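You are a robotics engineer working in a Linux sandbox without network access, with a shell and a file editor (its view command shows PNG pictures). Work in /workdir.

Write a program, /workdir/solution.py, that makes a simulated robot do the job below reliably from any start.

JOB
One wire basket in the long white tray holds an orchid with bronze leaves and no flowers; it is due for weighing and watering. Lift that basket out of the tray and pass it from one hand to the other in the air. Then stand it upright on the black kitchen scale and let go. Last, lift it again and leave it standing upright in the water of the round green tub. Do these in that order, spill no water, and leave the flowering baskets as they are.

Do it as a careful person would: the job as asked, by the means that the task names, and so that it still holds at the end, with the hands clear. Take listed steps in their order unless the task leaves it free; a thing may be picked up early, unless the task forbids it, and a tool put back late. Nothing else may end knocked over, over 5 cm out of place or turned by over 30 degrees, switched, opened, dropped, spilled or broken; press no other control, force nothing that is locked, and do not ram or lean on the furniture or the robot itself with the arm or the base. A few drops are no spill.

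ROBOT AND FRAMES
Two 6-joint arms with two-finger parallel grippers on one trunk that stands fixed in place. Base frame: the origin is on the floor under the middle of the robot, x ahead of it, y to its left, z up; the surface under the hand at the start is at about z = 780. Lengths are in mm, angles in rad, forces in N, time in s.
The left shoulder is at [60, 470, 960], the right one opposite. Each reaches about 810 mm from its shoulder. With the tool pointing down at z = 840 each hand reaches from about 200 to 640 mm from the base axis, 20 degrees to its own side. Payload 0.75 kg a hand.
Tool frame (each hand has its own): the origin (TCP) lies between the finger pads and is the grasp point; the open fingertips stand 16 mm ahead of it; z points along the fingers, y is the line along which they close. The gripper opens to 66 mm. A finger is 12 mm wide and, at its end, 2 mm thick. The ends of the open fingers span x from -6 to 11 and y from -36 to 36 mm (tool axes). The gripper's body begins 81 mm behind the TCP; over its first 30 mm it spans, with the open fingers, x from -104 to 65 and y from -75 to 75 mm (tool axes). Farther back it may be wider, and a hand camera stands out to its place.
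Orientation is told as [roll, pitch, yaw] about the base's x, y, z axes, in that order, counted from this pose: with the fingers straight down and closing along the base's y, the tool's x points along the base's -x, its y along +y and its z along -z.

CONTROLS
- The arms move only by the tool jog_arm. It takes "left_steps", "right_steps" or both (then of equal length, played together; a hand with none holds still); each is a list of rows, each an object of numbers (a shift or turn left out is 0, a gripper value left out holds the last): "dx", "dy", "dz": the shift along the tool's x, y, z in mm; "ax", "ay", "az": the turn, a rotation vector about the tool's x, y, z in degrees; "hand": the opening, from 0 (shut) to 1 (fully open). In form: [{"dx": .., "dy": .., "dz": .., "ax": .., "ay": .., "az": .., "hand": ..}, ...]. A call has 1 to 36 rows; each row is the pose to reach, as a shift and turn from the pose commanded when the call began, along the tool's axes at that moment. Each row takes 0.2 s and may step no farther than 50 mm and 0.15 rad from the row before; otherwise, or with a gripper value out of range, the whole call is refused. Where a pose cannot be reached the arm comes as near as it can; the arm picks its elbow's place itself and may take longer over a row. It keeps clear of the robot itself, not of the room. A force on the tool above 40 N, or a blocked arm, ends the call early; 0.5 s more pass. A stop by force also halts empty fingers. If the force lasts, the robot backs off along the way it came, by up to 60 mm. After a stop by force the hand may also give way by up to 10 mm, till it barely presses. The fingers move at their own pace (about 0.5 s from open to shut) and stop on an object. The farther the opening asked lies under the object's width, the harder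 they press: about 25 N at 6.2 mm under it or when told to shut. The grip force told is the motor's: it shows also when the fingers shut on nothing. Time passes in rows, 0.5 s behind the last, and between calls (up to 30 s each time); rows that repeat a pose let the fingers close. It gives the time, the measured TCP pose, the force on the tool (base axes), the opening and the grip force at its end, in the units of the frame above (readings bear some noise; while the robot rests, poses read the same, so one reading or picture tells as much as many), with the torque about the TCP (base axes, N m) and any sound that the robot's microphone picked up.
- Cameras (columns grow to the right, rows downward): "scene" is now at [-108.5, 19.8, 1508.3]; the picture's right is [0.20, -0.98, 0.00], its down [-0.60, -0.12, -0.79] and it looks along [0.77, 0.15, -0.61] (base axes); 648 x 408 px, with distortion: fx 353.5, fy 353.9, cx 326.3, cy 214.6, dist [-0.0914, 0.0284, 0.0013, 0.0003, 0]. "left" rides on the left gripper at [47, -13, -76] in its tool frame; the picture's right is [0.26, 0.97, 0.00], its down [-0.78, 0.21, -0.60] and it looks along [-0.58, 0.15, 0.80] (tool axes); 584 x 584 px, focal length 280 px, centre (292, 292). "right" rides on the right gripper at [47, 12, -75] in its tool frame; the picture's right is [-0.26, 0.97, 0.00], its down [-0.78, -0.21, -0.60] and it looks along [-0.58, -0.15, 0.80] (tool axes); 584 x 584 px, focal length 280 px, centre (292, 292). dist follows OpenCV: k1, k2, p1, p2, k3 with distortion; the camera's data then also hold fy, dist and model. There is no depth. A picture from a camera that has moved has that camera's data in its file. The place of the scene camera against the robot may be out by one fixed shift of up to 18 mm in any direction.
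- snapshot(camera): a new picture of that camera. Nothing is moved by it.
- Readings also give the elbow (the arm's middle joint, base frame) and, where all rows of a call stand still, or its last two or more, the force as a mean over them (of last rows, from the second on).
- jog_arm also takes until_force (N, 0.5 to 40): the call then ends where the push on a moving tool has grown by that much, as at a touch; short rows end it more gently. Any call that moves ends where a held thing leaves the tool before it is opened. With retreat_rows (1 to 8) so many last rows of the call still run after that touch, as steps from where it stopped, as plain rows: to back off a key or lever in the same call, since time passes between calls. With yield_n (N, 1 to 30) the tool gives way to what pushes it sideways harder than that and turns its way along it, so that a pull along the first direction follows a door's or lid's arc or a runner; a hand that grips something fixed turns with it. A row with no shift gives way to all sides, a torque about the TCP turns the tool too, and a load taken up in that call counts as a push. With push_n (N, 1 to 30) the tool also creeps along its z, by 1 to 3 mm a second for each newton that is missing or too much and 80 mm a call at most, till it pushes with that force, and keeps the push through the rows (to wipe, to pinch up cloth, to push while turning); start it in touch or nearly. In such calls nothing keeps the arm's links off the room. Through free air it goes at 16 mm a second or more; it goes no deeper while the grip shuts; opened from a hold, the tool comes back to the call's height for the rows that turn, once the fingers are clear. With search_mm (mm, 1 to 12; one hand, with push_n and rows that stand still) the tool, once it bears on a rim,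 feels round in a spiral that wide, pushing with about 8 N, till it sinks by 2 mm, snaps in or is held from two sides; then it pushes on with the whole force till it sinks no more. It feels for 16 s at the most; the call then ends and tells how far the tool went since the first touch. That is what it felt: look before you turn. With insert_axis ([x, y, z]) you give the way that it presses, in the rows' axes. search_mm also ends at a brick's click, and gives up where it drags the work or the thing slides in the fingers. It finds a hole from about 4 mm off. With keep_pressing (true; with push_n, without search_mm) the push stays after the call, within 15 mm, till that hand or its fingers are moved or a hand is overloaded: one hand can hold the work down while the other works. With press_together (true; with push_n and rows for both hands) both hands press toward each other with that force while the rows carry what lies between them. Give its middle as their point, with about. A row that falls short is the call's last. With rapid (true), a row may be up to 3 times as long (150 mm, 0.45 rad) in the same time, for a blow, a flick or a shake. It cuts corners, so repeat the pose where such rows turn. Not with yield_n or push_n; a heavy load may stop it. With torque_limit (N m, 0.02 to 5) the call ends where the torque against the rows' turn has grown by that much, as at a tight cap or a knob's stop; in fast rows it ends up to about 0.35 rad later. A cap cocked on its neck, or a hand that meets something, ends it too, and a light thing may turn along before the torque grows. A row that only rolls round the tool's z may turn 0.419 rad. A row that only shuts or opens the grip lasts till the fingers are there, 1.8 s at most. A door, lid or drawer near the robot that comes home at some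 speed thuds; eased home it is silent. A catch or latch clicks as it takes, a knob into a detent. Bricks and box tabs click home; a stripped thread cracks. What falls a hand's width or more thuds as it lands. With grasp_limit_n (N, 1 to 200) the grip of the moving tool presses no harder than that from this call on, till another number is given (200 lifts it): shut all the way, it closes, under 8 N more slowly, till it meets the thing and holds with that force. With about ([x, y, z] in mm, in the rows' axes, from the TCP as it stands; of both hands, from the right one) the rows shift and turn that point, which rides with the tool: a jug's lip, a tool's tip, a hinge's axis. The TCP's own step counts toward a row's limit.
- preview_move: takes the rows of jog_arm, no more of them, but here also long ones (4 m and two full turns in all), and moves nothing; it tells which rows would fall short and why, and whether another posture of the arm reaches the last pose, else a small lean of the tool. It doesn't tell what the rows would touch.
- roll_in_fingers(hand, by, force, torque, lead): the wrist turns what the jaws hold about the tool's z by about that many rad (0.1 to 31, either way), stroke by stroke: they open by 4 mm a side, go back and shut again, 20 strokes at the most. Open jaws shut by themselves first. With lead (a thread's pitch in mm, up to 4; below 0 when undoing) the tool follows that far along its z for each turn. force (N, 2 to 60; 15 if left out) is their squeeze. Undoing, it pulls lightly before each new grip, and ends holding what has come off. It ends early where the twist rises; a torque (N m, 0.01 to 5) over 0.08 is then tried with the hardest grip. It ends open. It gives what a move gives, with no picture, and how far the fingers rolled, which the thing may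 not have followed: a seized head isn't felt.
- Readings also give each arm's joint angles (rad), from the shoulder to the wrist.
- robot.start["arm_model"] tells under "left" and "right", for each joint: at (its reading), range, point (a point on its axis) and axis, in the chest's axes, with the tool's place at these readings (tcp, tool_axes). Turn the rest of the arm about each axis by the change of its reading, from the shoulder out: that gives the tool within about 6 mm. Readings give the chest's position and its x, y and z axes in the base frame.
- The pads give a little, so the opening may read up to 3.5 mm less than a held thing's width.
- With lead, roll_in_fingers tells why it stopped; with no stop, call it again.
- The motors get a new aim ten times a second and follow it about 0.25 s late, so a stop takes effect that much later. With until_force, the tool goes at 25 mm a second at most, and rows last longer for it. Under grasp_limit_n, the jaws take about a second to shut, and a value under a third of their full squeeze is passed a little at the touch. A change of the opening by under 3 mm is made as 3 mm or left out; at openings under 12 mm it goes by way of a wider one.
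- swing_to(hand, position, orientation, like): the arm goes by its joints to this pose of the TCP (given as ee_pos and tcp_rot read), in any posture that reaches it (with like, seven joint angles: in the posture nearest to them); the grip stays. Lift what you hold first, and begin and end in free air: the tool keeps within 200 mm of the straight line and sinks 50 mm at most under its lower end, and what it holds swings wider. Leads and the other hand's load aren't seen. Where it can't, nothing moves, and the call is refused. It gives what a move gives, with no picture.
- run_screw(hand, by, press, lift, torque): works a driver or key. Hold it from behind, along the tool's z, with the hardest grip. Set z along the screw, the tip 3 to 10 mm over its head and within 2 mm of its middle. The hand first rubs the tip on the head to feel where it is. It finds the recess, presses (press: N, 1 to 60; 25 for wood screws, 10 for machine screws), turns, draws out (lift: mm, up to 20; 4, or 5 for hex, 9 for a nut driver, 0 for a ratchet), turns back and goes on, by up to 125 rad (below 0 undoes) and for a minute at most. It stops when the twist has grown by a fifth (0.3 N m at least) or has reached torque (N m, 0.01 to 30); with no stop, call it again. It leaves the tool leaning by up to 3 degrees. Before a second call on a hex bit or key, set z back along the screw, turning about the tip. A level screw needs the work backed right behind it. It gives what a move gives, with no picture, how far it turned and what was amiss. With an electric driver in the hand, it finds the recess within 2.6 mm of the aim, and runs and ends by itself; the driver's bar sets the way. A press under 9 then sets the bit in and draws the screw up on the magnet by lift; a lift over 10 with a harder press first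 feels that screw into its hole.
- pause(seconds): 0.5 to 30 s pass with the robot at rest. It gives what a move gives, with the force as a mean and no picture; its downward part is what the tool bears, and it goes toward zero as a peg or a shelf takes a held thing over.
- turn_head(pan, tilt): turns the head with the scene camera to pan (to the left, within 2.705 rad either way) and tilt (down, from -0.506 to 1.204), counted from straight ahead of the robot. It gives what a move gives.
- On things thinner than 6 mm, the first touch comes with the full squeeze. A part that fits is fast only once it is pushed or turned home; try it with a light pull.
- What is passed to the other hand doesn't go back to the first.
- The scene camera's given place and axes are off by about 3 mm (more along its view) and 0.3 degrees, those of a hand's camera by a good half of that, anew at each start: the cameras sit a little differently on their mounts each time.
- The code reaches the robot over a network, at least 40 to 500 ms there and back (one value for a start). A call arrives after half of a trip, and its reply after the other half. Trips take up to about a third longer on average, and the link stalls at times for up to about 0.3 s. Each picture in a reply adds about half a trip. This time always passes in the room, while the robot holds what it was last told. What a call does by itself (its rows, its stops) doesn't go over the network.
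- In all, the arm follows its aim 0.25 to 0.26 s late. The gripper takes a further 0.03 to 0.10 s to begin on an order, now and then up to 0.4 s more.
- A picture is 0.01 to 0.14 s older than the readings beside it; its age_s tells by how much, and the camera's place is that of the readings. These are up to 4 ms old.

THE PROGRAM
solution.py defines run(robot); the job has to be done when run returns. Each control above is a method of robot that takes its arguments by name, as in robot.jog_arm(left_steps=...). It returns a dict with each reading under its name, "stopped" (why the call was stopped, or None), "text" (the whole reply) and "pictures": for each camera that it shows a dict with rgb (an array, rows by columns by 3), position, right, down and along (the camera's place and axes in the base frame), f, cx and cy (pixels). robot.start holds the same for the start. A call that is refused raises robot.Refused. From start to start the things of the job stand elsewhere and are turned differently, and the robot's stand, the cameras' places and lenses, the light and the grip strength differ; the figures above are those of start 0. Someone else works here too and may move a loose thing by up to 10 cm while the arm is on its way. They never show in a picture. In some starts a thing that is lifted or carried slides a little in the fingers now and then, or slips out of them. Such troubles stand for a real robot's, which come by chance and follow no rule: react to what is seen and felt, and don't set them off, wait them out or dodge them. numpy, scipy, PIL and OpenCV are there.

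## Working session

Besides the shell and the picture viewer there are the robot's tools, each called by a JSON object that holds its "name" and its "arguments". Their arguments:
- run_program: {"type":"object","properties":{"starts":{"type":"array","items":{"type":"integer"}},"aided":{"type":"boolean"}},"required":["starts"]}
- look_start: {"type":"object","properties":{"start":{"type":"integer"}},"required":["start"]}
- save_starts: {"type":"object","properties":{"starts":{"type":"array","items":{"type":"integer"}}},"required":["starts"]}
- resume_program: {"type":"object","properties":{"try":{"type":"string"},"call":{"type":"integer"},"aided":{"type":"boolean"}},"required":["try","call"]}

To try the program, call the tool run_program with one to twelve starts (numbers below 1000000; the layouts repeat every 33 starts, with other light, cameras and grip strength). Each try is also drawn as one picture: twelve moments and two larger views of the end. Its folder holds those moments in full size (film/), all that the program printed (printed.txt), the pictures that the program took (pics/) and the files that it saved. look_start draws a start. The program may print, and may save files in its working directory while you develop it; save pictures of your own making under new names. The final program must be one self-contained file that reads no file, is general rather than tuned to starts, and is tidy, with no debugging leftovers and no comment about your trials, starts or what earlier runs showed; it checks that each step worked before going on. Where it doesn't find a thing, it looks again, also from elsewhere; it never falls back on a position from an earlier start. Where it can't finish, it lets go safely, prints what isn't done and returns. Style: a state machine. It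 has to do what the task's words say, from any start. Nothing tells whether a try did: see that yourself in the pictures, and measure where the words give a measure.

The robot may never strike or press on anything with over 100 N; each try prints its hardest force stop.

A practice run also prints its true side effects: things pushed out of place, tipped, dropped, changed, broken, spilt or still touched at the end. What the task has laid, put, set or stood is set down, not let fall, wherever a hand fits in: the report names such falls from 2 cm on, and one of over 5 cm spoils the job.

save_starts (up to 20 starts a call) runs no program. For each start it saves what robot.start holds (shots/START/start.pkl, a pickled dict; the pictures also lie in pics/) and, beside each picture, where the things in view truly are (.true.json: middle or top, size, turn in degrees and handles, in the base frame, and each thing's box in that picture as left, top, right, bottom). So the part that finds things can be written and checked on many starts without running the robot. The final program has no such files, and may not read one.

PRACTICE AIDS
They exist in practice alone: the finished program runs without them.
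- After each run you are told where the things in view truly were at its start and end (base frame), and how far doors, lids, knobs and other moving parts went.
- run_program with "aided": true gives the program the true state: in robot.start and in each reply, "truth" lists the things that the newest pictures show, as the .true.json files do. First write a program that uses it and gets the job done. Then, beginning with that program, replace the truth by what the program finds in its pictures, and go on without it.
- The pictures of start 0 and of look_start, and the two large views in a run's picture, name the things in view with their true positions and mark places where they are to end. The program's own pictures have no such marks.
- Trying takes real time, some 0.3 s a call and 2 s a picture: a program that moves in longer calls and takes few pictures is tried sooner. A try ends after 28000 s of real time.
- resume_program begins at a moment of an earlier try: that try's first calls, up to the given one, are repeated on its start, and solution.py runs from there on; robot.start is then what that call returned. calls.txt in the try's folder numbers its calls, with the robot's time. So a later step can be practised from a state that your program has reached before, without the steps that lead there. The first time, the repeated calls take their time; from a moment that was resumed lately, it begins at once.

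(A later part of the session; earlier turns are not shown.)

```bash
cd /workdir; cat wire.py arm.py table.py
```

```text
from collections import Counter, namedtuple
from itertools import product

import cv2
import numpy as np
from scipy.interpolate import CubicSpline
from scipy.ndimage import map_coordinates
from scipy.spatial.transform import Rotation


def turn(v):
    return Rotation.from_rotvec(v).as_matrix()


def rotvec(R):
    return Rotation.from_matrix(R).as_rotvec()


def unit(v):
    return v / np.linalg.norm(v, axis=-1, keepdims=True)


UP = np.array([0.0, 0.0, 1.0])
WIRE = 2.6
# The foot's middle from the collar in the hanger's axes, and the turn of the top ring's plane against them.
FOOT, RING_TURN = np.array([-3.2, 8.4, -223.0]), np.radians(-12)
CORNERS = np.array([[1, 0], [0, 1], [-1, 0], [0, -1]])


def sampled(curves):
    """Points and tangents along curves."""
    return np.vstack([(c[1:] + c[:-1]) / 2 for c in curves]), unit(np.vstack([c[1:] - c[:-1] for c in curves]))


def hanger_curves():
    """The top ring, the four loops and the four hanger wires."""
    a = np.linspace(0, 2 * np.pi, 27)
    curves = [np.c_[12.2 * np.cos(a) - 0.3, 0.7 - 2.6 * np.cos(a), 22.2 + 12.5 * np.sin(a)]]
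    a = np.linspace(-2.2, 2.2, 16)
    out = 15.7 + 12.2 * np.cos(a) + 1.65 * np.sin(a)
    up = 5.9 - 2.6 * np.cos(a) + 7.75 * np.sin(a)
    levels = [-150, -120, -90, -60, -35, -18, -6]
    z = np.linspace(-140, -14, 22)
    spread = CubicSpline(levels, [61.0, 56.6, 45.9, 31.6, 18.0, 9.5, 4.9])(z)
    lean = np.outer(CubicSpline(levels, [9.1, 8.2, 7.2, 5.2, 2.9, 1.55, 0.7])(z), [-0.3, 1])
    for c, s in CORNERS:
        curves.append(np.c_[out * c, out * s, up])
        curves.append(np.c_[np.outer(spread, [c, s]) + lean, z])
    return curves


def cage_curves():
    """The rim, the four corner posts and the edges of the foot."""
    a = np.linspace(0, 2 * np.pi, 81)
    radius = 56 + 4 * np.cos(4 * a)
    curves = [np.c_[radius * np.cos(a), radius * np.sin(a), np.full(81, 70)]]
    for corner, following in zip(CORNERS, np.roll(CORNERS, 1, axis=0)):
        curves += [np.linspace([*48 * corner, 2], end, 8) for end in ([*60 * corner, 70], [*48 * following, 2])]
    return [curve + FOOT for curve in curves]


POINTS, TANGENTS = sampled(hanger_curves())
KNOT = POINTS[:, 2] > -55
CONE = unit(np.array([0.025, -0.083, 1]))
MARGIN = 110
BRIGHT = np.log(120)

# A hanger as seen: its collar and axes, the share of its wires seen, and the lead over the fit turned by a quarter.
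Sight = namedtuple('Sight', 'place axes share lead')


class WireView:
    """Finds the basket's hanger in one picture of a hand camera."""

    def __init__(self, pic, tool, gap):
        self.f, self.centre = pic['f'], np.array([pic['cx'], pic['cy']])
        self.place, self.axes = np.array(pic['position']), np.array([pic['right'], pic['down'], pic['along']])
        self.eye, self.to_tool, self.gap = (self.place - tool[0]) @ tool[1], self.axes @ tool[1], gap
        white = pic['rgb'].min(axis=2).astype(np.float32)
        self.grey = cv2.GaussianBlur(np.log(white + 20), (0, 0), 0.7)
        grain = np.abs(self.grey - cv2.GaussianBlur(self.grey, (0, 0), 2.5))
        self.noise = 0.05 + 4 * cv2.medianBlur(np.clip(grain * 1000, 0, 255).astype(np.uint8), 41) / 1000
        self.size = np.array(white.shape[::-1])

    def pixels(self, P):
        return P[..., :2] / np.maximum(P[..., 2:], 5) * self.f + self.centre

    def behind_fingers(self, P):
        """Which points of the camera's frame the hand's own wedge-shaped fingers hide."""
        rays = P @ self.to_tool
        thickness = np.array([0, 4, 9, 15] * 2)[:, None]
        faces = np.repeat([-1, 1], 4)[:, None] * (self.gap / 2 + thickness)
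        share = (faces - self.eye[1]) / (rays[:, 1] + 1e-9)
        x, back = self.eye[0] + share * rays[:, 0], 15 - self.eye[2] - share * rays[:, 2]
        inside = (back > 3 * thickness - 6 * (thickness > 0)) & (x > -0.19 * back) & (x < 9.5 + 0.27 * back)
        return (inside & (share > 0) & (share < 1)).any(0)

    def outline(self, R, t):
        """Pixels, normals and widths of the model's wires, and which of them can be seen."""
        P = POINTS @ R.T + t
        u = self.pixels(P)
        d = (self.pixels(P + 0.1 * TANGENTS @ R.T) - u) * P[:, 2:] / (0.1 * self.f)
        seen = (np.linalg.norm(d, axis=1) > 0.3) & (P[:, 2] > 25) & (u > 4).all(1) & (u < self.size - 5).all(1)
        d = unit(d + 1e-9)
        return u, np.c_[-d[:, 1], d[:, 0]], WIRE * self.f / np.maximum(P[:, 2], 25), seen & ~self.behind_fingers(P)

    @staticmethod
    def evidence(left, middle, right, noise):
        """0 to 1: how clearly a line stands out lighter than its sides, or darker against a bright ground."""
        low, high = np.minimum(left, right), np.maximum(left, right)
        light = middle - 0.75 * high - 0.25 * low
        dark = (0.75 * low + 0.25 * high - middle) * np.clip((low - BRIGHT) / 0.25, 0, 1)
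        line = np.maximum(np.maximum(light, dark), 0)
        return line ** 2 / (line ** 2 + noise ** 2)

    def line_maps(self, width):
        """Half-size maps of line evidence for eight directions."""
        maps = []
        for a in np.arange(8) * np.pi / 8:
            n = np.array([np.cos(a), np.sin(a)])
            y, x = np.mgrid[-7:8, -7:8]
            across, along = x * n[0] + y * n[1], y * n[0] - x * n[1]
            kernel = np.exp(-0.5 * (across / (0.2 * width + 0.2)) ** 2 - 0.5 * (along / 2.2) ** 2)
            g = cv2.filter2D(self.grey, -1, (kernel / kernel.sum()).astype(np.float32))
            sides = [cv2.warpAffine(g, np.c_[np.eye(2), s * n * (width / 2 + 2)], tuple(self.size),
                                    borderMode=cv2.BORDER_REPLICATE) for s in (-1, 1)]
            e = self.evidence(sides[0], g, sides[1], self.noise).astype(np.float32)
            e = cv2.GaussianBlur(cv2.dilate(e, np.ones((3, 3))), (0, 0), 1.5)
            maps.append(cv2.resize(e - cv2.blur(e, (41, 41)), None, fx=0.5, fy=0.5, interpolation=cv2.INTER_AREA))
        return np.pad(maps, ((0, 0), (MARGIN, MARGIN), (MARGIN, MARGIN)))

    def slide(self, maps, R, t, span):
        """Shifts the knot by up to 2 * span pixels to where it matches best: votes, rotation, place."""
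        u, n, _, seen = self.outline(R, t)
        use = seen & KNOT
        bins = np.round(np.arctan2(n[use, 1], n[use, 0]) / (np.pi / 8)).astype(int) % 8
        votes = np.zeros((2 * span + 1,) * 2, np.float32)
        for b, (x, y) in zip(bins, (u[use] / 2).astype(int) + MARGIN - span):
            votes += maps[b, y:y + 2 * span + 1, x:x + 2 * span + 1]
        _, best, _, (x, y) = cv2.minMaxLoc(votes)
        return best, R, t + np.array([x - span, y - span, 0]) * 2 * t[2] / self.f

    def match(self, R, t, search):
        """For each model point the nearest wire across it: pixel, normal, evidence and whether it is in view."""
        u, n, w, seen = self.outline(R, t)
        shifts = np.arange(-search, search + 0.01, 0.33)

        def grey(off):
            p = u[:, None] + n[:, None] * (shifts + off[:, None])[..., None]
            return map_coordinates(self.grey, [p[..., 1], p[..., 0]], order=1, mode='nearest')

        noise = map_coordinates(self.noise, [u[:, 1], u[:, 0]], order=0, mode='nearest')[:, None]
        middle = (grey(-0.3 * w) + grey(0 * w) + grey(0.3 * w)) / 3
        left, right = grey(-w / 2 - 1.8), grey(w / 2 + 1.8)
        e = self.evidence(left, middle, right, noise)
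        j = (e * np.abs(2 * middle - left - right) * np.exp(-0.5 * (shifts / search) ** 2)).argmax(1)
        return u + n * shifts[j][:, None], n, e[np.arange(len(j)), j] * seen, seen

    def refine(self, R, t, up, lean, searches):
        """Fits the pose to the wires. The basket's axis is expected within about lean rad of up."""
        for search in searches:
            search *= max(1, 110 / np.linalg.norm(t)) if search > 2 else 1
            q, n, e, _ = self.match(R, t, search)
            for _ in range(3):
                arm = POINTS @ R.T
                P = arm + t
                depth = np.maximum(P[:, 2:], 5)
                miss = ((self.pixels(P) - q) * n).sum(1)
                g = np.c_[n, -(n * P[:, :2] / depth).sum(1)] * self.f / depth
                J = np.c_[np.cross(arm, g), g]
                w = e ** 2 / (1 + (2.5 * miss / search) ** 2)
                A, b = J.T @ (J * w[:, None]) + np.diag([50.0] * 3 + [0.01] * 3), -J.T @ (w * miss)
                A[:3, :3] += (np.eye(3) - np.outer(up, up)) * (2.5 / lean) ** 2
                b[:3] += np.cross(R[:, 2], up) * (2.5 / lean) ** 2
                x = np.linalg.solve(A, b)
                R, t = turn(x[:3]) @ R, t + x[3:]
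        return self.rate(R, t) + (R, t)

    def rate(self, R, t):
        """How much wire the pose explains, with overlapping wires counted once, and the share seen of the knot."""
        u, n, e, seen = self.match(R, t, 0.7)
        close = np.exp(-((u[:, None] - u) ** 2).sum(-1) / (4 * self.f / np.linalg.norm(t)) ** 2) * (n @ n.T) ** 2
        weight = seen * np.where(KNOT, 1, 0.6) / close.sum(1)
        return (weight * (e - 0.2)).sum(), (weight * e)[KNOT].sum() / max(weight[KNOT].sum(), 25)

    def find(self, place, axes, reach, twist, lean):
        """The best fit within reach mm of a pose of the base frame, and within twist rad about its axis."""
        R, t = self.axes @ axes, self.axes @ (place - self.place)
        if t[2] < 30:
            return Sight(place, axes, 0.0, 0.0)
        up, best = R[:, 2], lambda fit: fit[0]
        across = unit(np.cross(up, t))
        maps = self.line_maps(WIRE * self.f / t[2])
        steps = int(min(reach / np.linalg.norm(t), 0.35) / 0.07 + 0.5)
        scales = np.exp(0.07 * np.arange(-steps, steps + 1))
        span = int(np.clip(reach * self.f / t[2] / 2, 6, MARGIN))
        leans = (-lean, 0, lean)
        turns = np.linspace(-twist, twist, 2 * int(twist / 0.25) + 3)
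        turned = [turn(across * pitch) @ R @ turn(CONE * a) for a in turns for pitch in leans]
        votes = sorted((max((self.slide(maps, Rt, t * s, span) for s in scales), key=best) for Rt in turned), key=best)
        places = []
        for _, _, other in votes[::-1]:
            if len(places) < 3 and all(np.linalg.norm(unit(other) - unit(p)) > 0.05 for p in places):
                places.append(other)
        fits = [self.refine(Rt, t, up, lean, (7, 5, 4, 3, 2)) for Rt in turned]
        for t in places:
            starts = [max((self.slide(maps, turn(unit(t) * roll) @ Rt, t * s, 6) for roll in leans
                           for s in (0.9, 0.95, 1, 1.05, 1.1)), key=best) for Rt in turned]
            fits += [self.refine(Rc, tc, up, lean, (5, 4, 3, 2)) for _, Rc, tc in sorted(starts, key=best)[-12:]]
        quarters = range(4 if twist > 1 else 1)
        for _ in range(2):
            _, _, R, t = max(fits, key=best)
            fits += [self.refine(R @ turn(CONE * (quarter * np.pi / 2 + a)), t * s, up, lean, (5, 3, 2, 1.5))
                     for quarter in quarters for a, s in ((0, 1), (-0.12, 1), (0.12, 1), (0, 0.95), (0, 1.05))]
        score, share, R, t = max(fits, key=best)
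        crosswise = max((fit[0] for fit in fits if abs(fit[2][:, 0] @ R[:, 0]) < 0.5), default=0)
        return Sight(self.axes.T @ t + self.place, self.axes.T @ R, share, score - crosswise)
from wire import *

TOOL_DOWN = np.diag([-1.0, 1.0, -1.0])
WAIST, SHOULDER, ELBOW = 0, 1, 3
HAND_LENGTH, FOREARM = 200.0, 290.0
# Below this elbow angle an arm counts as stretched.
BENT = 1.25
# The torques in N m that the loaded shoulder and elbow read when they rise, rest and sink, and their stiffness.
STRAIN, STIFFNESS = {-1: np.array([7.2, 3.6]), 0: np.array([3.2, 1.5]), 1: np.array([-1.0, -0.9])}, 160.0


def level(heading, dip=0.0):
    """Tool axes with the fingers pointing along a heading, closing sideways, the camera below them."""
    return turn(UP * heading) @ turn([0, dip - np.pi / 2, 0]) @ TOOL_DOWN


def bearing(v):
    return np.arctan2(v[1], v[0])


def wrap(angle, period=2 * np.pi):
    return (angle + period / 2) % period - period / 2


class Trouble(Exception):
    """A step did not work out."""


class Arm:
    """Moves one arm along joint paths and leads each joint by the lag that its friction causes."""

    def __init__(self, bot, side):
        self.bot, self.side = bot, side
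        model = bot.now['arm_model'][side]
        self.zero, self.limits = np.array(model['at']), np.array(model['range'])
        chest = np.array(bot.now['chest position'])
        self.points, self.axes = np.array(model['point']) + chest, np.array(model['axis'])
        self.tool = np.array(model['tcp']) + chest, np.array(model['tool_axes']).T
        self.shoulder = self.points[SHOULDER]
        self.lag = {1: np.radians([-0.1, 0.6, 0, 0.1, 0, 0.2, 0]), -1: np.radians([0.1, 2.0, 0, 0.8, 0, 0.5, 0])}
        self.aim = self.joints()
        self.empty_squeeze = np.inf

    def joints(self):
        return np.array(self.bot.now[self.side + '_joint angles'])

    def pose(self):
        R = Rotation.from_euler('xyz', self.bot.now[self.side + '_tcp_rot']).as_matrix() @ TOOL_DOWN
        return np.array(self.bot.now[self.side + '_ee_pos']), R

    def gap(self):
        return self.bot.now[self.side + '_finger_gap']

    def pinching(self):
        return self.gap() < 9

    def squeeze(self):
        return self.bot.now[self.side + '_gripper_force']

    def feels(self):
        """Whether something is felt between the fingers. Shut on a wire they press harder than on nothing."""
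        if self.pinching():
            return self.gap() > 0.15 or self.squeeze() > 1.1 * self.empty_squeeze
        return self.squeeze() > 2

    def forward(self, q):
        """The tool's place and axes at joint angles q, and the Jacobian."""
        R, t, points, axes = np.eye(3), np.zeros(3), [], []
        for point, axis, Rj in zip(self.points, self.axes, turn(self.axes * (q - self.zero)[:, None])):
            points.append(R @ point + t)
            axes.append(R @ axis)
            R, t = R @ Rj, t + R @ (point - Rj @ point)
        p = R @ self.tool[0] + t
        return p, R @ self.tool[1], np.vstack([np.cross(axes, p - points).T, HAND_LENGTH * np.array(axes).T])

    def inverse(self, p, R, q):
        """Joint angles near q for a pose, or None where the arm does not reach it."""
        for _ in range(150):
            pq, Rq, J = self.forward(q)
            miss = np.r_[p - pq, HAND_LENGTH * rotvec(R @ Rq.T)]
            if np.linalg.norm(miss) < 0.03:
                return q
            step = J.T @ np.linalg.solve(J @ J.T + 30 * np.eye(6), miss)
            q = np.clip(q + step * min(1, 0.25 / np.abs(step).max()), *self.limits.T)
        return q if np.linalg.norm(miss) < 1 else None

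    def posture(self, p, R):
        """Joint angles for a level pose, with the elbow up and the forearm unflipped."""
        waist = bearing(p - self.shoulder) * self.axes[WAIST][2]
        return self.inverse(p, R, np.array([waist, 0.2, 0, 2, 0, -0.7, 0]))

    def radius(self, p):
        return np.linalg.norm((p - self.shoulder)[:2])

    def ready(self, heading):
< truncated lines 313-325 >
... Trouble(f'the {self.side} hand cannot swing to a level pose')

    def check(self):
        """Whether the last call ran through. Two stops are no trouble for this arm: one for the other hand's load,
        and one by force while it is stretched, because joint friction reads as a large force there."""
        stopped = self.bot.now['stopped'] or ''
        if not stopped and 'out of reach' not in self.bot.now['text']:
            return True
        self.aim = self.joints()
        if 'left the tool' in stopped and f'{self.side} hand' not in stopped:
            return False
        if 'force' in stopped and self.joints()[ELBOW] < BENT:
            return False
        raise Trouble(stopped or f'the {self.side} hand fell short')

    def follow(self, path):
        """Plays a list of joint angles, about one a row, and tells whether they all ran."""
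        lead = self.joints() - self.aim
        way = np.zeros(7)
        aims, last = [], self.joints()
        for q in path:
            moving = np.abs(q - last) > 0.0006
            way[moving] = np.sign(q - last)[moving]
            last = np.where(moving, q, last)
            aims.append(q - np.where(way > 0, self.lag[1], np.where(way < 0, self.lag[-1], lead)))
        if not self.play(aims + aims[-1:] * 2):
            return False
        lag = np.clip(self.joints() - self.aim, -0.07, 0.07)
        for s in (1, -1):
            self.lag[s] = np.where(way == s, lag, self.lag[s])
        self.lag[1], self.lag[-1] = np.minimum(self.lag[1], lag), np.maximum(self.lag[-1], lag)
        return True

    def play(self, aims):
        """Commands these joint angles in turn, with more rows where they lie far apart."""
        steps = []
        for before, q in zip([self.aim] + aims, aims):
            (p0, R0, _), (p1, R1, _) = self.forward(before), self.forward(q)
            parts = max(np.linalg.norm(p1 - p0) / 42, np.linalg.norm(rotvec(R1 @ R0.T)) / 0.12, np.abs(q - before).max() / 0.2)
            steps += list(np.linspace(before, q, int(parts) + 2)[1:])
        for first in range(0, len(steps), 36):
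            p0, R0, _ = self.forward(self.aim)
            rows = []
            for q in steps[first:first + 36]:
                p, R, _ = self.forward(q)
                values = np.r_[R0.T @ (p - p0), np.degrees(rotvec(R0.T @ R))]
                rows.append(dict(zip(('dx', 'dy', 'dz', 'ax', 'ay', 'az'), values.tolist())))
            self.bot.call('jog_arm', **{self.side + '_steps': rows})
            self.aim = q
            if not self.check():
                return False
        return True

    def move(self, p, R, step=30.0, within=None):
        """Moves the tool along a straight line, gently at both ends, and trims it to within so many mm."""
        stops = 0
        for _ in range(5):
            path = [self.joints()]
            p0, R0, _ = self.forward(path[0])
            w = rotvec(R @ R0.T)
            pace = step if path[0][ELBOW] > 1.1 else min(step, 12)
            n = int(1.4 * max(np.linalg.norm(p - p0), 250 * np.linalg.norm(w)) / pace) + 1
            for share in (1 - np.cos(np.pi * np.arange(1, n + 1) / n)) / 2:
                path.append(self.inverse(p0 + (p - p0) * share, turn(w * share) @ R0, path[-1]))
                if path[-1] is None:
                    raise Trouble(f'the {self.side} hand cannot reach {p.round()}')
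            if not self.follow(path[1:]):
                stops += 1
                if stops == 3:
                    raise Trouble(f'the {self.side} hand is stopped again and again')
            elif within is None or np.linalg.norm(self.pose()[0] - p) < within:
                return

    def behind(self, distance):
        """The pose that lies level behind the present one."""
        p, R = self.pose()
        return p - distance * level(bearing(R[:, 2]))[:, 2], R

    def back_off(self, distance):
        if distance > 0:
            self.move(*self.behind(distance), step=20)

    def strain(self):
        """The torques at shoulder and elbow that the force reading stands for."""
        _, R, J = self.forward(self.joints())
        at_wrist = J[:3] - np.cross(J[3:].T, R[:, 2]).T
        return (at_wrist.T @ self.bot.now[self.side + '_contact_force'])[[SHOULDER, ELBOW]] / 1000

    def flex(self, shoulder=0.0, elbow=0.0, waist=0.0, yaw=0.0):
        """Turns joints of the stretched arm by so many rad, while the wrist keeps the tool level and turns it by yaw.
        Friction reads as a large force there unless shoulder and elbow strain alike, so they are first made to."""
        start = self.aim.copy()
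        strain = np.minimum(self.strain(), [np.inf, STRAIN[-1][1]])
        start[[SHOULDER, ELBOW]] += (strain - STRAIN[np.sign(shoulder + elbow)]) / STIFFNESS
        R, change = self.forward(start)[1], np.array([waist, shoulder, 0, elbow])
        aims = list(np.linspace(self.aim, start, 4)[1:])
        rows = max(abs(shoulder) / 0.012, abs(elbow) / 0.025, abs(waist) / 0.03, abs(yaw) / 0.05)
        for share in np.linspace(0, 1, int(rows) + 2)[1:]:
            q = np.r_[start[:4] + share * change, aims[-1][4:]]
            for _ in range(20):
                _, now, J = self.forward(q)
                wrist = J[3:, 4:] / HAND_LENGTH
                miss = rotvec(turn(share * yaw * UP) @ R @ now.T)
                q[4:] += np.clip(np.linalg.solve(wrist.T @ wrist + 1e-3 * np.eye(3), wrist.T @ miss), -0.2, 0.2)
            aims.append(np.clip(q, *self.limits.T))
        self.play(aims + aims[-1:] * 2)
        dev.flexed(self, shoulder, elbow, waist, yaw) #dev

    def rise(self, height):
        """Raises the tool. Far out the shoulder cannot lift a load, so there the elbow does it alone."""
        p, R = self.pose()
        if self.joints()[ELBOW] > BENT:
            return self.move(p + height * UP, R, step=20, within=6)
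        for _ in range(6):
            missing, elbow = p[2] + height - self.pose()[0][2], self.joints()[ELBOW]
            if missing > 8 and elbow > 0.42:
                self.flex(elbow=-min(missing / FOREARM, elbow - 0.38, 0.18))

    def draw_in(self):
        """Folds a stretched arm a little: the shoulder raises the tool and the elbow lowers it again."""
        height = self.pose()[0][2]
        self.flex(shoulder=-0.12)
        self.flex(elbow=max(self.pose()[0][2] - height - 10, 10) / FOREARM)

    def lower(self, depth):
        """Sinks in short steps by depth at most, and tells whether the tool came to rest on something."""
        p, R = self.pose()
        self.move(p - 10 * UP, R)
        lag, q, heights = self.joints() - self.aim, self.joints(), [self.pose()[0][2]] * 2
        for z in np.arange(heights[0] - 6, p[2] - depth - 6, -6):
            q = self.inverse(np.r_[p[:2], z], R, q)
            if q is None or not self.play([q - lag] * 2):
                raise Trouble(f'the {self.side} hand cannot go lower')
            heights.append(self.pose()[0][2])
            dev.lowered(self, heights[-2] - heights[-1]) #dev
            if heights[-3] - heights[-1] < 3 and (heights[0] - heights[-1] > 8 or heights[-1] - z > 24):
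                self.play([self.inverse(np.r_[p[:2], z + 9], R, q) - lag] * 2)
                return True
        return False

    def grip(self, opening):
        self.bot.call('jog_arm', **{self.side + '_steps': [{'hand': opening}] * 3})
        self.check()

    def feel_nothing(self):
        """Shuts the empty fingers once to learn how that feels."""
        self.grip(0)
        self.empty_squeeze = self.squeeze()
        self.grip(1)
from arm import *

TABLE_Z, PAN_Z, FLOOR_Z, RIM_Z = 780.0, 798.0, 784.0, 883.0
CELL = 2.5
GRID = np.stack(np.meshgrid(np.arange(100, 1150, CELL), np.arange(-650, 1050, CELL), indexing='ij'), axis=-1)
PATCH = np.stack(np.meshgrid(*[np.arange(-80, 81) * CELL] * 2, indexing='ij'), axis=-1)
RADIUS = np.linalg.norm(PATCH, axis=-1)
FRAME, FRAME_TANGENTS = sampled([c[::3] if c[:, 2].min() > -10 else c for c in hanger_curves()] + cage_curves())


def ramp(value, low, high):
    return np.clip((value - low) / (high - low), 0, 1).astype(np.float32)


def mean_over(image, shape):
    """The mean of a top view over a shape laid around each of its cells."""
    return cv2.filter2D(image, -1, (shape / shape.sum()).astype(np.float32), borderType=cv2.BORDER_CONSTANT)


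def outlined(image, beyond):
    """How well a top view fills a shape up to its edge and no farther; beyond is the distance out from that edge."""
    return mean_over(image, (beyond < 0) * (0.2 + (beyond > -20))) - mean_over(image, (beyond > 0) & (beyond < 20))


def around(place, radius):
    return np.linalg.norm(GRID - place[:2], axis=-1) < radius


def peak(score):
    cell = np.unravel_index(score.argmax(), score.shape)
    return score[cell], GRID[cell]


class TableView:
    """Finds things in one picture of the scene camera, by way of top views of level planes."""

    def __init__(self, pic):
        self.pic, self.eye = pic, np.array(pic['position'])
        self.axes = np.array([pic['right'], pic['down'], pic['along']])
        rgb = pic['rgb'].astype(np.float32)
        light = rgb.mean(axis=2)
        white = np.percentile(light, 94)
        tint = np.median((rgb / (light[..., None] + 1))[(light > 0.55 * white) & (rgb.max(axis=2) < 245)], axis=0)
        self.rgb = rgb / tint / white

    def pixels(self, P):
        C = (P - self.eye) @ self.axes.T
        x, y = np.moveaxis(np.clip(C[..., :2] / np.maximum(C[..., 2:], 1), -1.6, 1.6), -1, 0)
        k1, k2, p1, p2, k3 = self.pic.get('dist', [0] * 5)
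        r2 = x * x + y * y
        radial = 1 + r2 * (k1 + r2 * (k2 + r2 * k3))
        u = self.pic['cx'] + self.pic['f'] * (x * radial + 2 * p1 * x * y + p2 * (r2 + 2 * x * x))
        v = self.pic['cy'] + self.pic.get('fy', self.pic['f']) * (y * radial + p1 * (r2 + 2 * y * y) + 2 * p2 * x * y)
        return np.stack([u, v], axis=-1).astype(np.float32)

    def plan(self, z):
        """The red, green and blue planes of the top view at height z."""
        u = self.pixels(np.dstack([GRID, np.full(GRID.shape[:2], z)]))
        return np.moveaxis(cv2.remap(self.rgb.astype(np.float32), u, None, cv2.INTER_LINEAR), -1, 0)

    def carried(self, P, z):
        """Where points appear in the top view at height z."""
        return (self.eye + (P - self.eye) * (self.eye[2] - z) / (self.eye[2] - P[..., 2:]))[..., :2]

    def pan(self, region):
        """The middle of the scale's pan: a black oblong on the white table, with the display at its near end."""
        dark = ramp(self.plan((TABLE_Z + PAN_Z) / 2).mean(axis=0), 0.55, 0.35)
        fits = []
        for angle in np.radians(np.arange(-45, 46, 5)):
            ahead = np.array([np.cos(angle), np.sin(angle)])
            beyond = np.maximum(np.abs(PATCH @ ahead) - 115, np.abs(PATCH @ [-ahead[1], ahead[0]]) - 86)
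            fits.append(peak(region * outlined(dark, beyond)) + (ahead,))
        score, middle, ahead = max(fits, key=lambda fit: fit[0])
        self.score = score #dev
        return np.r_[middle + 13 * ahead, PAN_Z] if score > 0.42 else None

    def tub(self, region):
        """The middle of the tub's floor: the outline of a mint green, tapering wall, which dark things may hide."""
        r, g, b = self.plan(RIM_Z)
        mint = ramp((g - r) / (g + 0.01), 0.04, 0.1) * ramp(b / (g + 0.01), 0.7, 0.8) * ramp(g - b, -0.02, 0.01) * ramp(g, 0.15, 0.25)
        hidden = (1 - mint) * ramp(g, 0.5, 0.4)
        share, middle = peak(region * mean_over(mint, RADIUS < 100))
        near = around(middle, 100)
        for _ in range(2):
            foot = self.carried(np.r_[middle, TABLE_Z], RIM_Z) - middle
            beyond = np.min([np.linalg.norm(PATCH - s * foot, axis=-1) - 100 + 30 * s for s in np.linspace(0, 1, 9)], axis=0)
            score, middle = peak(near * outlined(mint + 0.5 * hidden, beyond))
        self.score = score, share #dev
        return np.r_[middle, FLOOR_Z] if score > 0.35 and share > 0.25 else None

    def basket(self, foot, yaws, leans=(0,)):
        """Where the foot of a basket is that is about at foot, by the turn and lean at which its wires fit best."""
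        grey = np.log(self.pic['rgb'].min(axis=2).astype(np.float32) + 20)
        shifts = np.pad(PATCH[56:-56, 56:-56], ((0, 0), (0, 0), (0, 1)))
        votes = []
        for roll, pitch, yaw in product(leans, leans, yaws):
            R = turn([roll, pitch, 0]) @ turn(yaw * UP)
            P = foot + (FRAME - FOOT) @ R.T
            across = unit(self.pixels(P + FRAME_TANGENTS @ R.T) - self.pixels(P))[:, ::-1] * np.float32([-1.8, 1.8])
            u = self.pixels(P + shifts.reshape(-1, 1, 3))
            sides = [cv2.remap(grey, u + side * across, None, cv2.INTER_LINEAR) for side in (-1, 0, 1)]
            share = WireView.evidence(*sides, 0.12).mean(axis=1).reshape(shifts.shape[:2])
            votes.append(cv2.GaussianBlur(share, (0, 0), 0.7) - cv2.GaussianBlur(share, (0, 0), 6))
        _, score, _, (column, row) = cv2.minMaxLoc(np.max(votes, axis=0))
        self.score = score #dev
        return foot + shifts[row, column] if score > 0.085 else None

    def baskets(self):
        """Feet of the baskets on a white ground, strongest first: brown patches with white all round them."""
        r, g, b = self.plan(FLOOR_Z + 30)
        ground = cv2.morphologyEx(cv2.blur(g, (5, 5)), cv2.MORPH_CLOSE, (RADIUS[45:-45, 45:-45] < 85).astype(np.uint8))
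        brown = ramp(g / (ground + 0.01), 0.65, 0.35) * ramp(ground, 0.45, 0.6) * ramp((r - b) / (r + 0.1), -0.02, 0.1)
        brown *= ramp(r - g, -0.02, 0.01)
        score = mean_over(brown, RADIUS < 45)
        feet = []
        self.dbg = score.copy(); self.scores = [] #dev
        while score.max() > 0.3:
            self.scores.append(score.max()) #dev
            middle = peak(score)[1]
            rise = self.carried(np.r_[middle, FLOOR_Z + 60], FLOOR_Z + 30) - middle
            beyond = np.min([np.linalg.norm(PATCH - s * rise, axis=-1) - 40 for s in np.linspace(-1, 1, 7)], axis=0)
            front = (beyond > 0) & (beyond < 20) & (PATCH @ rise < 0)
            foot = peak(around(middle, 80) * (mean_over(brown, beyond < 0) - mean_over(brown, front)))[1]
            feet.append(np.r_[foot, FLOOR_Z])
            for point in [middle, foot, foot + rise, foot + 2 * rise]:
                score[around(point, 90)] = 0
        return feet

    def flowerless(self, foot):
        """Whether the space round a basket is all in view and shows no pink or red flowers."""
        r, g, b = np.moveaxis(self.rgb, -1, 0)
        petals = np.argwhere((r - g > 0.2) & (r > 1.45 * g) & (b > 0.93 * g))[:, ::-1]
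        size = np.linalg.norm(foot - self.eye) / self.pic['f']
        stem = self.pixels(foot + np.outer(np.arange(40, 260, 10), UP))
        apart = np.linalg.norm(stem[:, None] - petals, axis=-1).min(axis=0) * size
        border = np.minimum(stem, r.shape[::-1] - stem).min() * size
        return border > 100 and (apart < 115).sum() * size ** 2 < 120
```

```bash
cd /workdir; cat devlog.py edit.py brief.py show.py; ls runs
```

```text
import pickle,numpy as np
np.set_printoptions(precision=1,suppress=True,linewidth=170)
log=[];moves=[];G={};out=[]
def print(*a): out.append(' '.join(map(str,a)))
def bear(v): return np.degrees(np.arctan2(v[1],v[0]))
def strip(d): return {a:b for a,b in d.items() if a not in('pictures','truth')}
def thing(now,n):
    t=[t for t in now.get('truth') or [] if t['name']==n]
    return t[0] if t else None
def tb(now):
    b=thing(now,'bronze wing basket')
    if not b: return ''
    return f" TRUE {np.array(b['handles'][0])} yaw {b['yaw']+45:.0f} tilt {b['tilt']} foot {b['foot_top_z'][0]:.0f}"
def called(link,name,kw):
    now=link.now;moves.append((name,kw,strip(now)))
    if name=='snapshot': log.append(dict(cam=kw['camera'],tag=G.get('state',''),pic=now['pictures'][kw['camera']],truth=now.get('truth'),r=strip(now),call=len(moves)))
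    snd=[l for l in now['text'].split('\n') if 'sound' in l]
    if now['stopped'] or snd: print('!!',len(moves),name,(now['stopped'] or '')[:90],snd)
def state(job,s):
    G['state']=s.__name__;n=job.bot.now
    print(f"== {s.__name__} t={n['time']:.0f} call {len(moves)} gaps {n['left_finger_gap']} {n['right_finger_gap']} N {n['left_gripper_force']} {n['right_gripper_force']}")
def found(job,name,f,view):
    now=job.bot.now;t=thing(now,{'scale':'kitchen scale pan','tub':'soak tub'}.get(name,'bronze wing basket'))
    t=t and np.array(t.get('top') or t['centre'])
    print(f' [{len(log)-1}] found',name,f,' '.join('%.2f'%x for x in np.ravel(getattr(view,'score',0))),'' if t is None or f is None else f'err {(f-t)[:2]}',tb(now) if name!='basket' else '')
    log[-1]['found']=(name,f)
def seen(job,A,S,ok,prior):
    log[-1]['fit']=tuple(S);log[-1]['prior']=prior;p,R=A.pose()
    print(f' [{len(log)-1}] {A.side[0].upper()} {"ok" if ok else "NO"} %.2f %.0f'%(S.share,S.lead),S.place,'d%.0f'%np.linalg.norm(S.place-prior[0]),'tool',R.T@(S.place-p),'yaw %.0f'%bear(S.axes[:,0]),'up',S.axes[:2,2]*57.3,'head %.0f'%bear(R[:,2]),'gap',A.gap(),tb(job.bot.now))
def note(job,text): print(' ',text,G.pop('low',''))
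def lowered(A,b): G['low']=G.get('low','')+' %.0f'%b
def save():
    open('dev.txt','w').write('\n'.join(out)+'\n');pickle.dump((log,moves),open('log.pkl','wb'))
class Replay:
    """Answers the first n calls from a logged run, then goes to the robot."""
    def __init__(s,robot,run,n):
        s.r,s.n,s.i=robot,n,0;s.log,s.moves=pickle.load(open(f'/workdir/runs/{run}/log.pkl','rb'));s.Refused=robot.Refused
        s.start=dict(s.log[0]['r']);st=pickle.load(open(f'/workdir/shots/{run.split("start")[1]}/start.pkl','rb'));s.start={**s.start,**st}
    def __getattr__(s,name):
        def f(**kw):
            s.i+=1
            if s.i>s.n: return getattr(s.r,name)(**kw)
            n,k,r=s.moves[s.i-1];assert n==name,(s.i,n,name);r=dict(r)
            for l in s.log:
                if l['call']==s.i: r['pictures']={l['cam']:l['pic']};r['truth']=l['truth']
            return r
        return f
def flexed(A,*a):
    n=A.bot.now;p,R=A.pose();print('  flex',np.degrees(a).round(),p.round(),np.degrees(A.joints())[[1,3,5]].round(),'dip %.0f'%np.degrees(-np.arcsin(R[2,2])),'F',np.round(n[A.side+'_contact_force']),'tau',A.strain())
def edit(f,*pairs):
    s=open(f).read()
    for p in pairs:
        if len(p)==2:
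            assert s.count(p[0])==1,(f,s.count(p[0]),p[0][:70]);s=s.replace(*p)
        else:
            assert s.count(p[0])==1,(f,s.count(p[0]),p[0][:70]);a=s.index(p[0]);b=s.index(p[1],a) if p[1] else len(s);s=s[:a]+p[2]+s[b:]
    open(f,'w').write(s)
import sys,glob,re
for d in sorted(glob.glob(f'runs/{sys.argv[1]}*')):
    print('#',d)
    for l in open(d+'/dev.txt'):
        if re.search(sys.argv[2] if len(sys.argv)>2 else r'!!|TROUBLE| NO |pinch|touched|middle|found rim|None',l): print(re.sub(r'\s+',' ',l.replace('[ ','[')).replace('. ',' ').replace('.]',']').strip()[:165])
import sys,glob;sys.path.insert(0,'/workdir')
from wire import *
import pickle
log,moves=pickle.load(open(glob.glob(f'runs/{sys.argv[1]}/log.pkl')[0],'rb'))
idx=[int(a) for a in sys.argv[2:]]
if not idx: print([(i,l['cam'][0],l['tag']) for i,l in enumerate(log)]);sys.exit()
ims=[]
for i in idx:
    l=log[i];pic=l['pic'];im=pic['rgb'][:,:,::-1].copy()
    if 'fit' in l:
        p,R=l['fit'][:2];P=(POINTS@R.T+p-pic['position'])@np.array([pic['right'],pic['down'],pic['along']]).T;u=P[:,:2]/P[:,2:]*pic['f']+292
        for x,y in u: cv2.circle(im,(int(x+.5),int(y+.5)),1,(0,0,255),-1)
    if l['cam']!='scene': im=im[::-1,::-1].copy()
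    else: im=np.pad(im[:,32:616],((88,88),(0,0),(0,0)))
    cv2.putText(im,f"{i} {l['cam']} {l['tag']} "+('%.2f'%l['fit'][2] if 'fit' in l else ''),(5,20),0,.6,(0,255,255),2);ims.append(im)
n=3 if len(ims)!=4 else 2
while len(ims)%n and len(ims)>n: ims.append(ims[0]*0)
cv2.imwrite('v/a.png',np.vstack([np.hstack(ims[i:i+n]) for i in range(0,len(ims),n)]))
002_start0
003_start16
003_start7
003_start9
004_start0
005_start0
006_start18
007_start18
008_start18
009_start18
010_start18
011_start0
011_start7
012_start0
012_start3
012_start9
013_start1
013_start2
013_start4
013_start5
014_start10
014_start11
014_start12
014_start13
014_start6
014_start8
015_start10
015_start14
015_start15
015_start16
015_start17
015_start18
015_start19
015_start8
016_start19
017_start19
018_start19
018_start41
018_start51
018_start52
019_start33
019_start34
019_start35
019_start36
019_start37
019_start38
019_start39
019_start40
020_start35
020_start42
020_start44
020_start45
```

```bash
cd /workdir; python3 brief.py 020_start35 . | head -70; sed -n 92,112p arm.py
```

```text
# runs/020_start35
== prepare t=0 call 0 gaps 66.0 66.0 N 0.1 0.1
empty 26.0
[0] found scale [385.5 72.5 798 ] 0.76 err [7.5 2.5] TRUE [778 395 1007] yaw 218 tilt 0 foot 784
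[1] found tub [490 -150 784] 0.77 0.90 err [10 0] TRUE [778 395 1007] yaw 218 tilt 0 foot 784
== locate t=8 call 6 gaps 66.0 66.0 N 0.0 0.0
[2] found basket [785 400 784] 0.00 err [-1 9]
== approach t=12 call 8 gaps 66.0 66.0 N 0.0 0.0
[3] L NO 0.47 0 [859.6 596.4 1009.5] d122 tool [33 93.8 231.2] yaw -17 up [-0.5 -8.2] head 2 gap 66.0 TRUE [778 395 1007] yaw 218 tilt 0 foot 784
[4] L ok 0.75 4 [906.4 626.3 1004.8] d175 tool [45.1 82.2 305.7] yaw -34 up [3.3 -0.9] head 17 gap 66.0 TRUE [778 395 1007] yaw 218 tilt 0 foot 784
== grasp t=24 call 13 gaps 66.0 66.0 N 0.2 0.1
[5] L ok 0.78 5 [915.8 620 1006.7] d11 tool [-0.7 -7.8 95.1] yaw -34 up [5.7 1.8] head 11 gap 66.0 TRUE [778 395 1007] yaw 218 tilt 0 foot 784
TROUBLE the left hand cannot reach [886 614 995]
== recover t=30 call 15 gaps 66.0 66.0 N 0.1 0.1
== approach t=36 call 17 gaps 66.0 66.0 N 0.0 0.1
[6] L ok 0.74 4 [914.1 622.7 1006.7] d7 tool [14.8 -5.8 150.6] yaw -35 up [2.1 0.6] head 10 gap 66.0 TRUE [778 395 1007] yaw 218 tilt 0 foot 784
== grasp t=38 call 19 gaps 66.0 66.0 N 0.1 0.1
[7] L ok 0.76 4 [916.6 619.7 1006.9] d4 tool [4.1 -0.6 89.5] yaw -34 up [5.1 1.5] head 10 gap 66.0 TRUE [778 395 1007] yaw 218 tilt 0 foot 784
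TROUBLE the left hand cannot reach [886 614 995]
== recover t=43 call 21 gaps 66.0 66.0 N 0.0 0.0
== approach t=50 call 23 gaps 66.0 66.0 N 0.1 0.1
[8] L ok 0.76 3 [912.8 622.5 1006.4] d8 tool [13.2 -3.2 149 ] yaw -36 up [2.1 0.5] head 10 gap 66.0 TRUE [778 395 1007] yaw 218 tilt 0 foot 784
== grasp t=51 call 25 gaps 66.0 66.0 N 0.1 0.0
[9] L ok 0.78 5 [916 619.7 1006.7] d4 tool [1.7 -5.6 89 ] yaw -34 up [5.6 1.9] head 10 gap 66.0 TRUE [778 395 1007] yaw 218 tilt 0 foot 784
TROUBLE the left hand cannot reach [886 614 995]
== recover t=56 call 27 gaps 66.0 66.0 N 0.1 0.1
== approach t=63 call 29 gaps 66.0 66.0 N 0.0 0.1
[10] L ok 0.75 3 [914.1 622.8 1006.9] d7 tool [14.2 -6.2 151.2] yaw -35 up [1.5 0.6] head 11 gap 66.0 TRUE [778 395 1007] yaw 218 tilt 0 foot 784
== grasp t=64 call 31 gaps 66.0 66.0 N 0.1 0.1
[11] L ok 0.76 4 [916.8 619.9 1007 ] d4 tool [5 -4.3 88.4] yaw -35 up [5.5 1.6] head 10 gap 66.0 TRUE [778 395 1007] yaw 218 tilt 0 foot 784
TROUBLE the left hand cannot reach [887 614 995]
== recover t=69 call 33 gaps 66.0 66.0 N 0.0 0.0
== approach t=76 call 35 gaps 66.0 66.0 N 0.0 0.1
[12] L ok 0.77 3 [915.2 622.5 1007.4] d7 tool [14.8 -0.4 150.9] yaw -35 up [2.8 0.5] head 10 gap 66.0 TRUE [778 395 1007] yaw 218 tilt 0 foot 784
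== grasp t=77 call 37 gaps 66.0 66.0 N 0.0 0.1
[13] L ok 0.76 4 [917.1 619.4 1007.3] d4 tool [4 -4.1 88.2] yaw -34 up [5.5 1.6] head 10 gap 66.0 TRUE [778 395 1007] yaw 218 tilt 0 foot 784
TROUBLE the left hand cannot reach [887 614 996]
== recover t=82 call 39 gaps 66.0 66.0 N 0.0 0.1
== approach t=89 call 41 gaps 66.0 66.0 N 0.1 0.0
[14] L ok 0.78 4 [912.9 622.6 1006.5] d8 tool [14.5 -2.7 149.1] yaw -36 up [1.9 0.4] head 10 gap 66.0 TRUE [778 395 1007] yaw 218 tilt 0 foot 784
== grasp t=90 call 43 gaps 66.0 66.0 N 0.0 0.0
[15] L ok 0.77 4 [917.1 619.6 1007.2] d5 tool [2.7 -4.5 88.8] yaw -35 up [5.5 1.6] head 10 gap 66.0 TRUE [778 395 1007] yaw 218 tilt 0 foot 784
TROUBLE the left hand cannot reach [887 614 995]
== recover t=95 call 45 gaps 66.0 66.0 N 0.1 0.1
== approach t=102 call 47 gaps 66.0 66.0 N 0.1 0.1
[16] L ok 0.74 3 [912.7 622.4 1006.2] d9 tool [13 -3.4 149 ] yaw -36 up [2.3 0.5] head 10 gap 66.0 TRUE [778 395 1007] yaw 218 tilt 0 foot 784
== grasp t=103 call 49 gaps 66.0 66.0 N 0.1 0.1
[17] L ok 0.75 3 [917.3 620 1007.3] d5 tool [7 -3.1 91.2] yaw -34 up [5.2 1.6] head 10 gap 66.0 TRUE [778 395 1007] yaw 218 tilt 0 foot 784
TROUBLE the left hand cannot reach [887 615 996]
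== recover t=108 call 51 gaps 66.0 66.0 N 0.1 0.1
== approach t=114 call 53 gaps 66.0 66.0 N 0.1 0.0
[18] L ok 0.77 5 [913 622.7 1006.7] d9 tool [17.9 -3.8 147.5] yaw -36 up [1.6 0.4] head 10 gap 66.0 TRUE [778 395 1007] yaw 218 tilt 0 foot 784
== grasp t=116 call 55 gaps 66.0 66.0 N 0.0 0.0
[19] L ok 0.76 4 [916.2 620.1 1006.4] d4 tool [5.3 -4.4 89.4] yaw -36 up [4 0.7] head 10 gap 66.0 TRUE [778 395 1007] yaw 218 tilt 0 foot 784
TROUBLE the left hand cannot reach [886 615 995]
== recover t=120 call 57 gaps 66.0 66.0 N 0.1 0.0
== give_up t=127 call 59 gaps 66.0 66.0 N 0.0 0.0
    def radius(self, p):
        return np.linalg.norm((p - self.shoulder)[:2])

    def ready(self, heading):
        """Swings by the joints to a level pose well above the table."""
        R = level(heading)
        angles = Rotation.from_matrix(R @ TOOL_DOWN.T @ turn([0, 1e-4, 0])).as_euler('xyz')
        for reach, height in ((420, 170), (480, 200), (400, 130)):
            p = self.shoulder + reach * R[:, 2] + height * UP
            q = self.posture(p, R)
            try:
                self.bot.call('swing_to', hand=self.side, position=p.tolist(), orientation=angles.tolist(), like=q.tolist())
            except Trouble:
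                continue
            self.aim = q
            return self.check()
        raise Trouble(f'the {self.side} hand cannot swing to a level pose')

    def check(self):
        """Whether the last call ran through. Two stops are no trouble for this arm: one for the other hand's load,
        and one by force while it is stretched, because joint friction reads as a large force there."""
```

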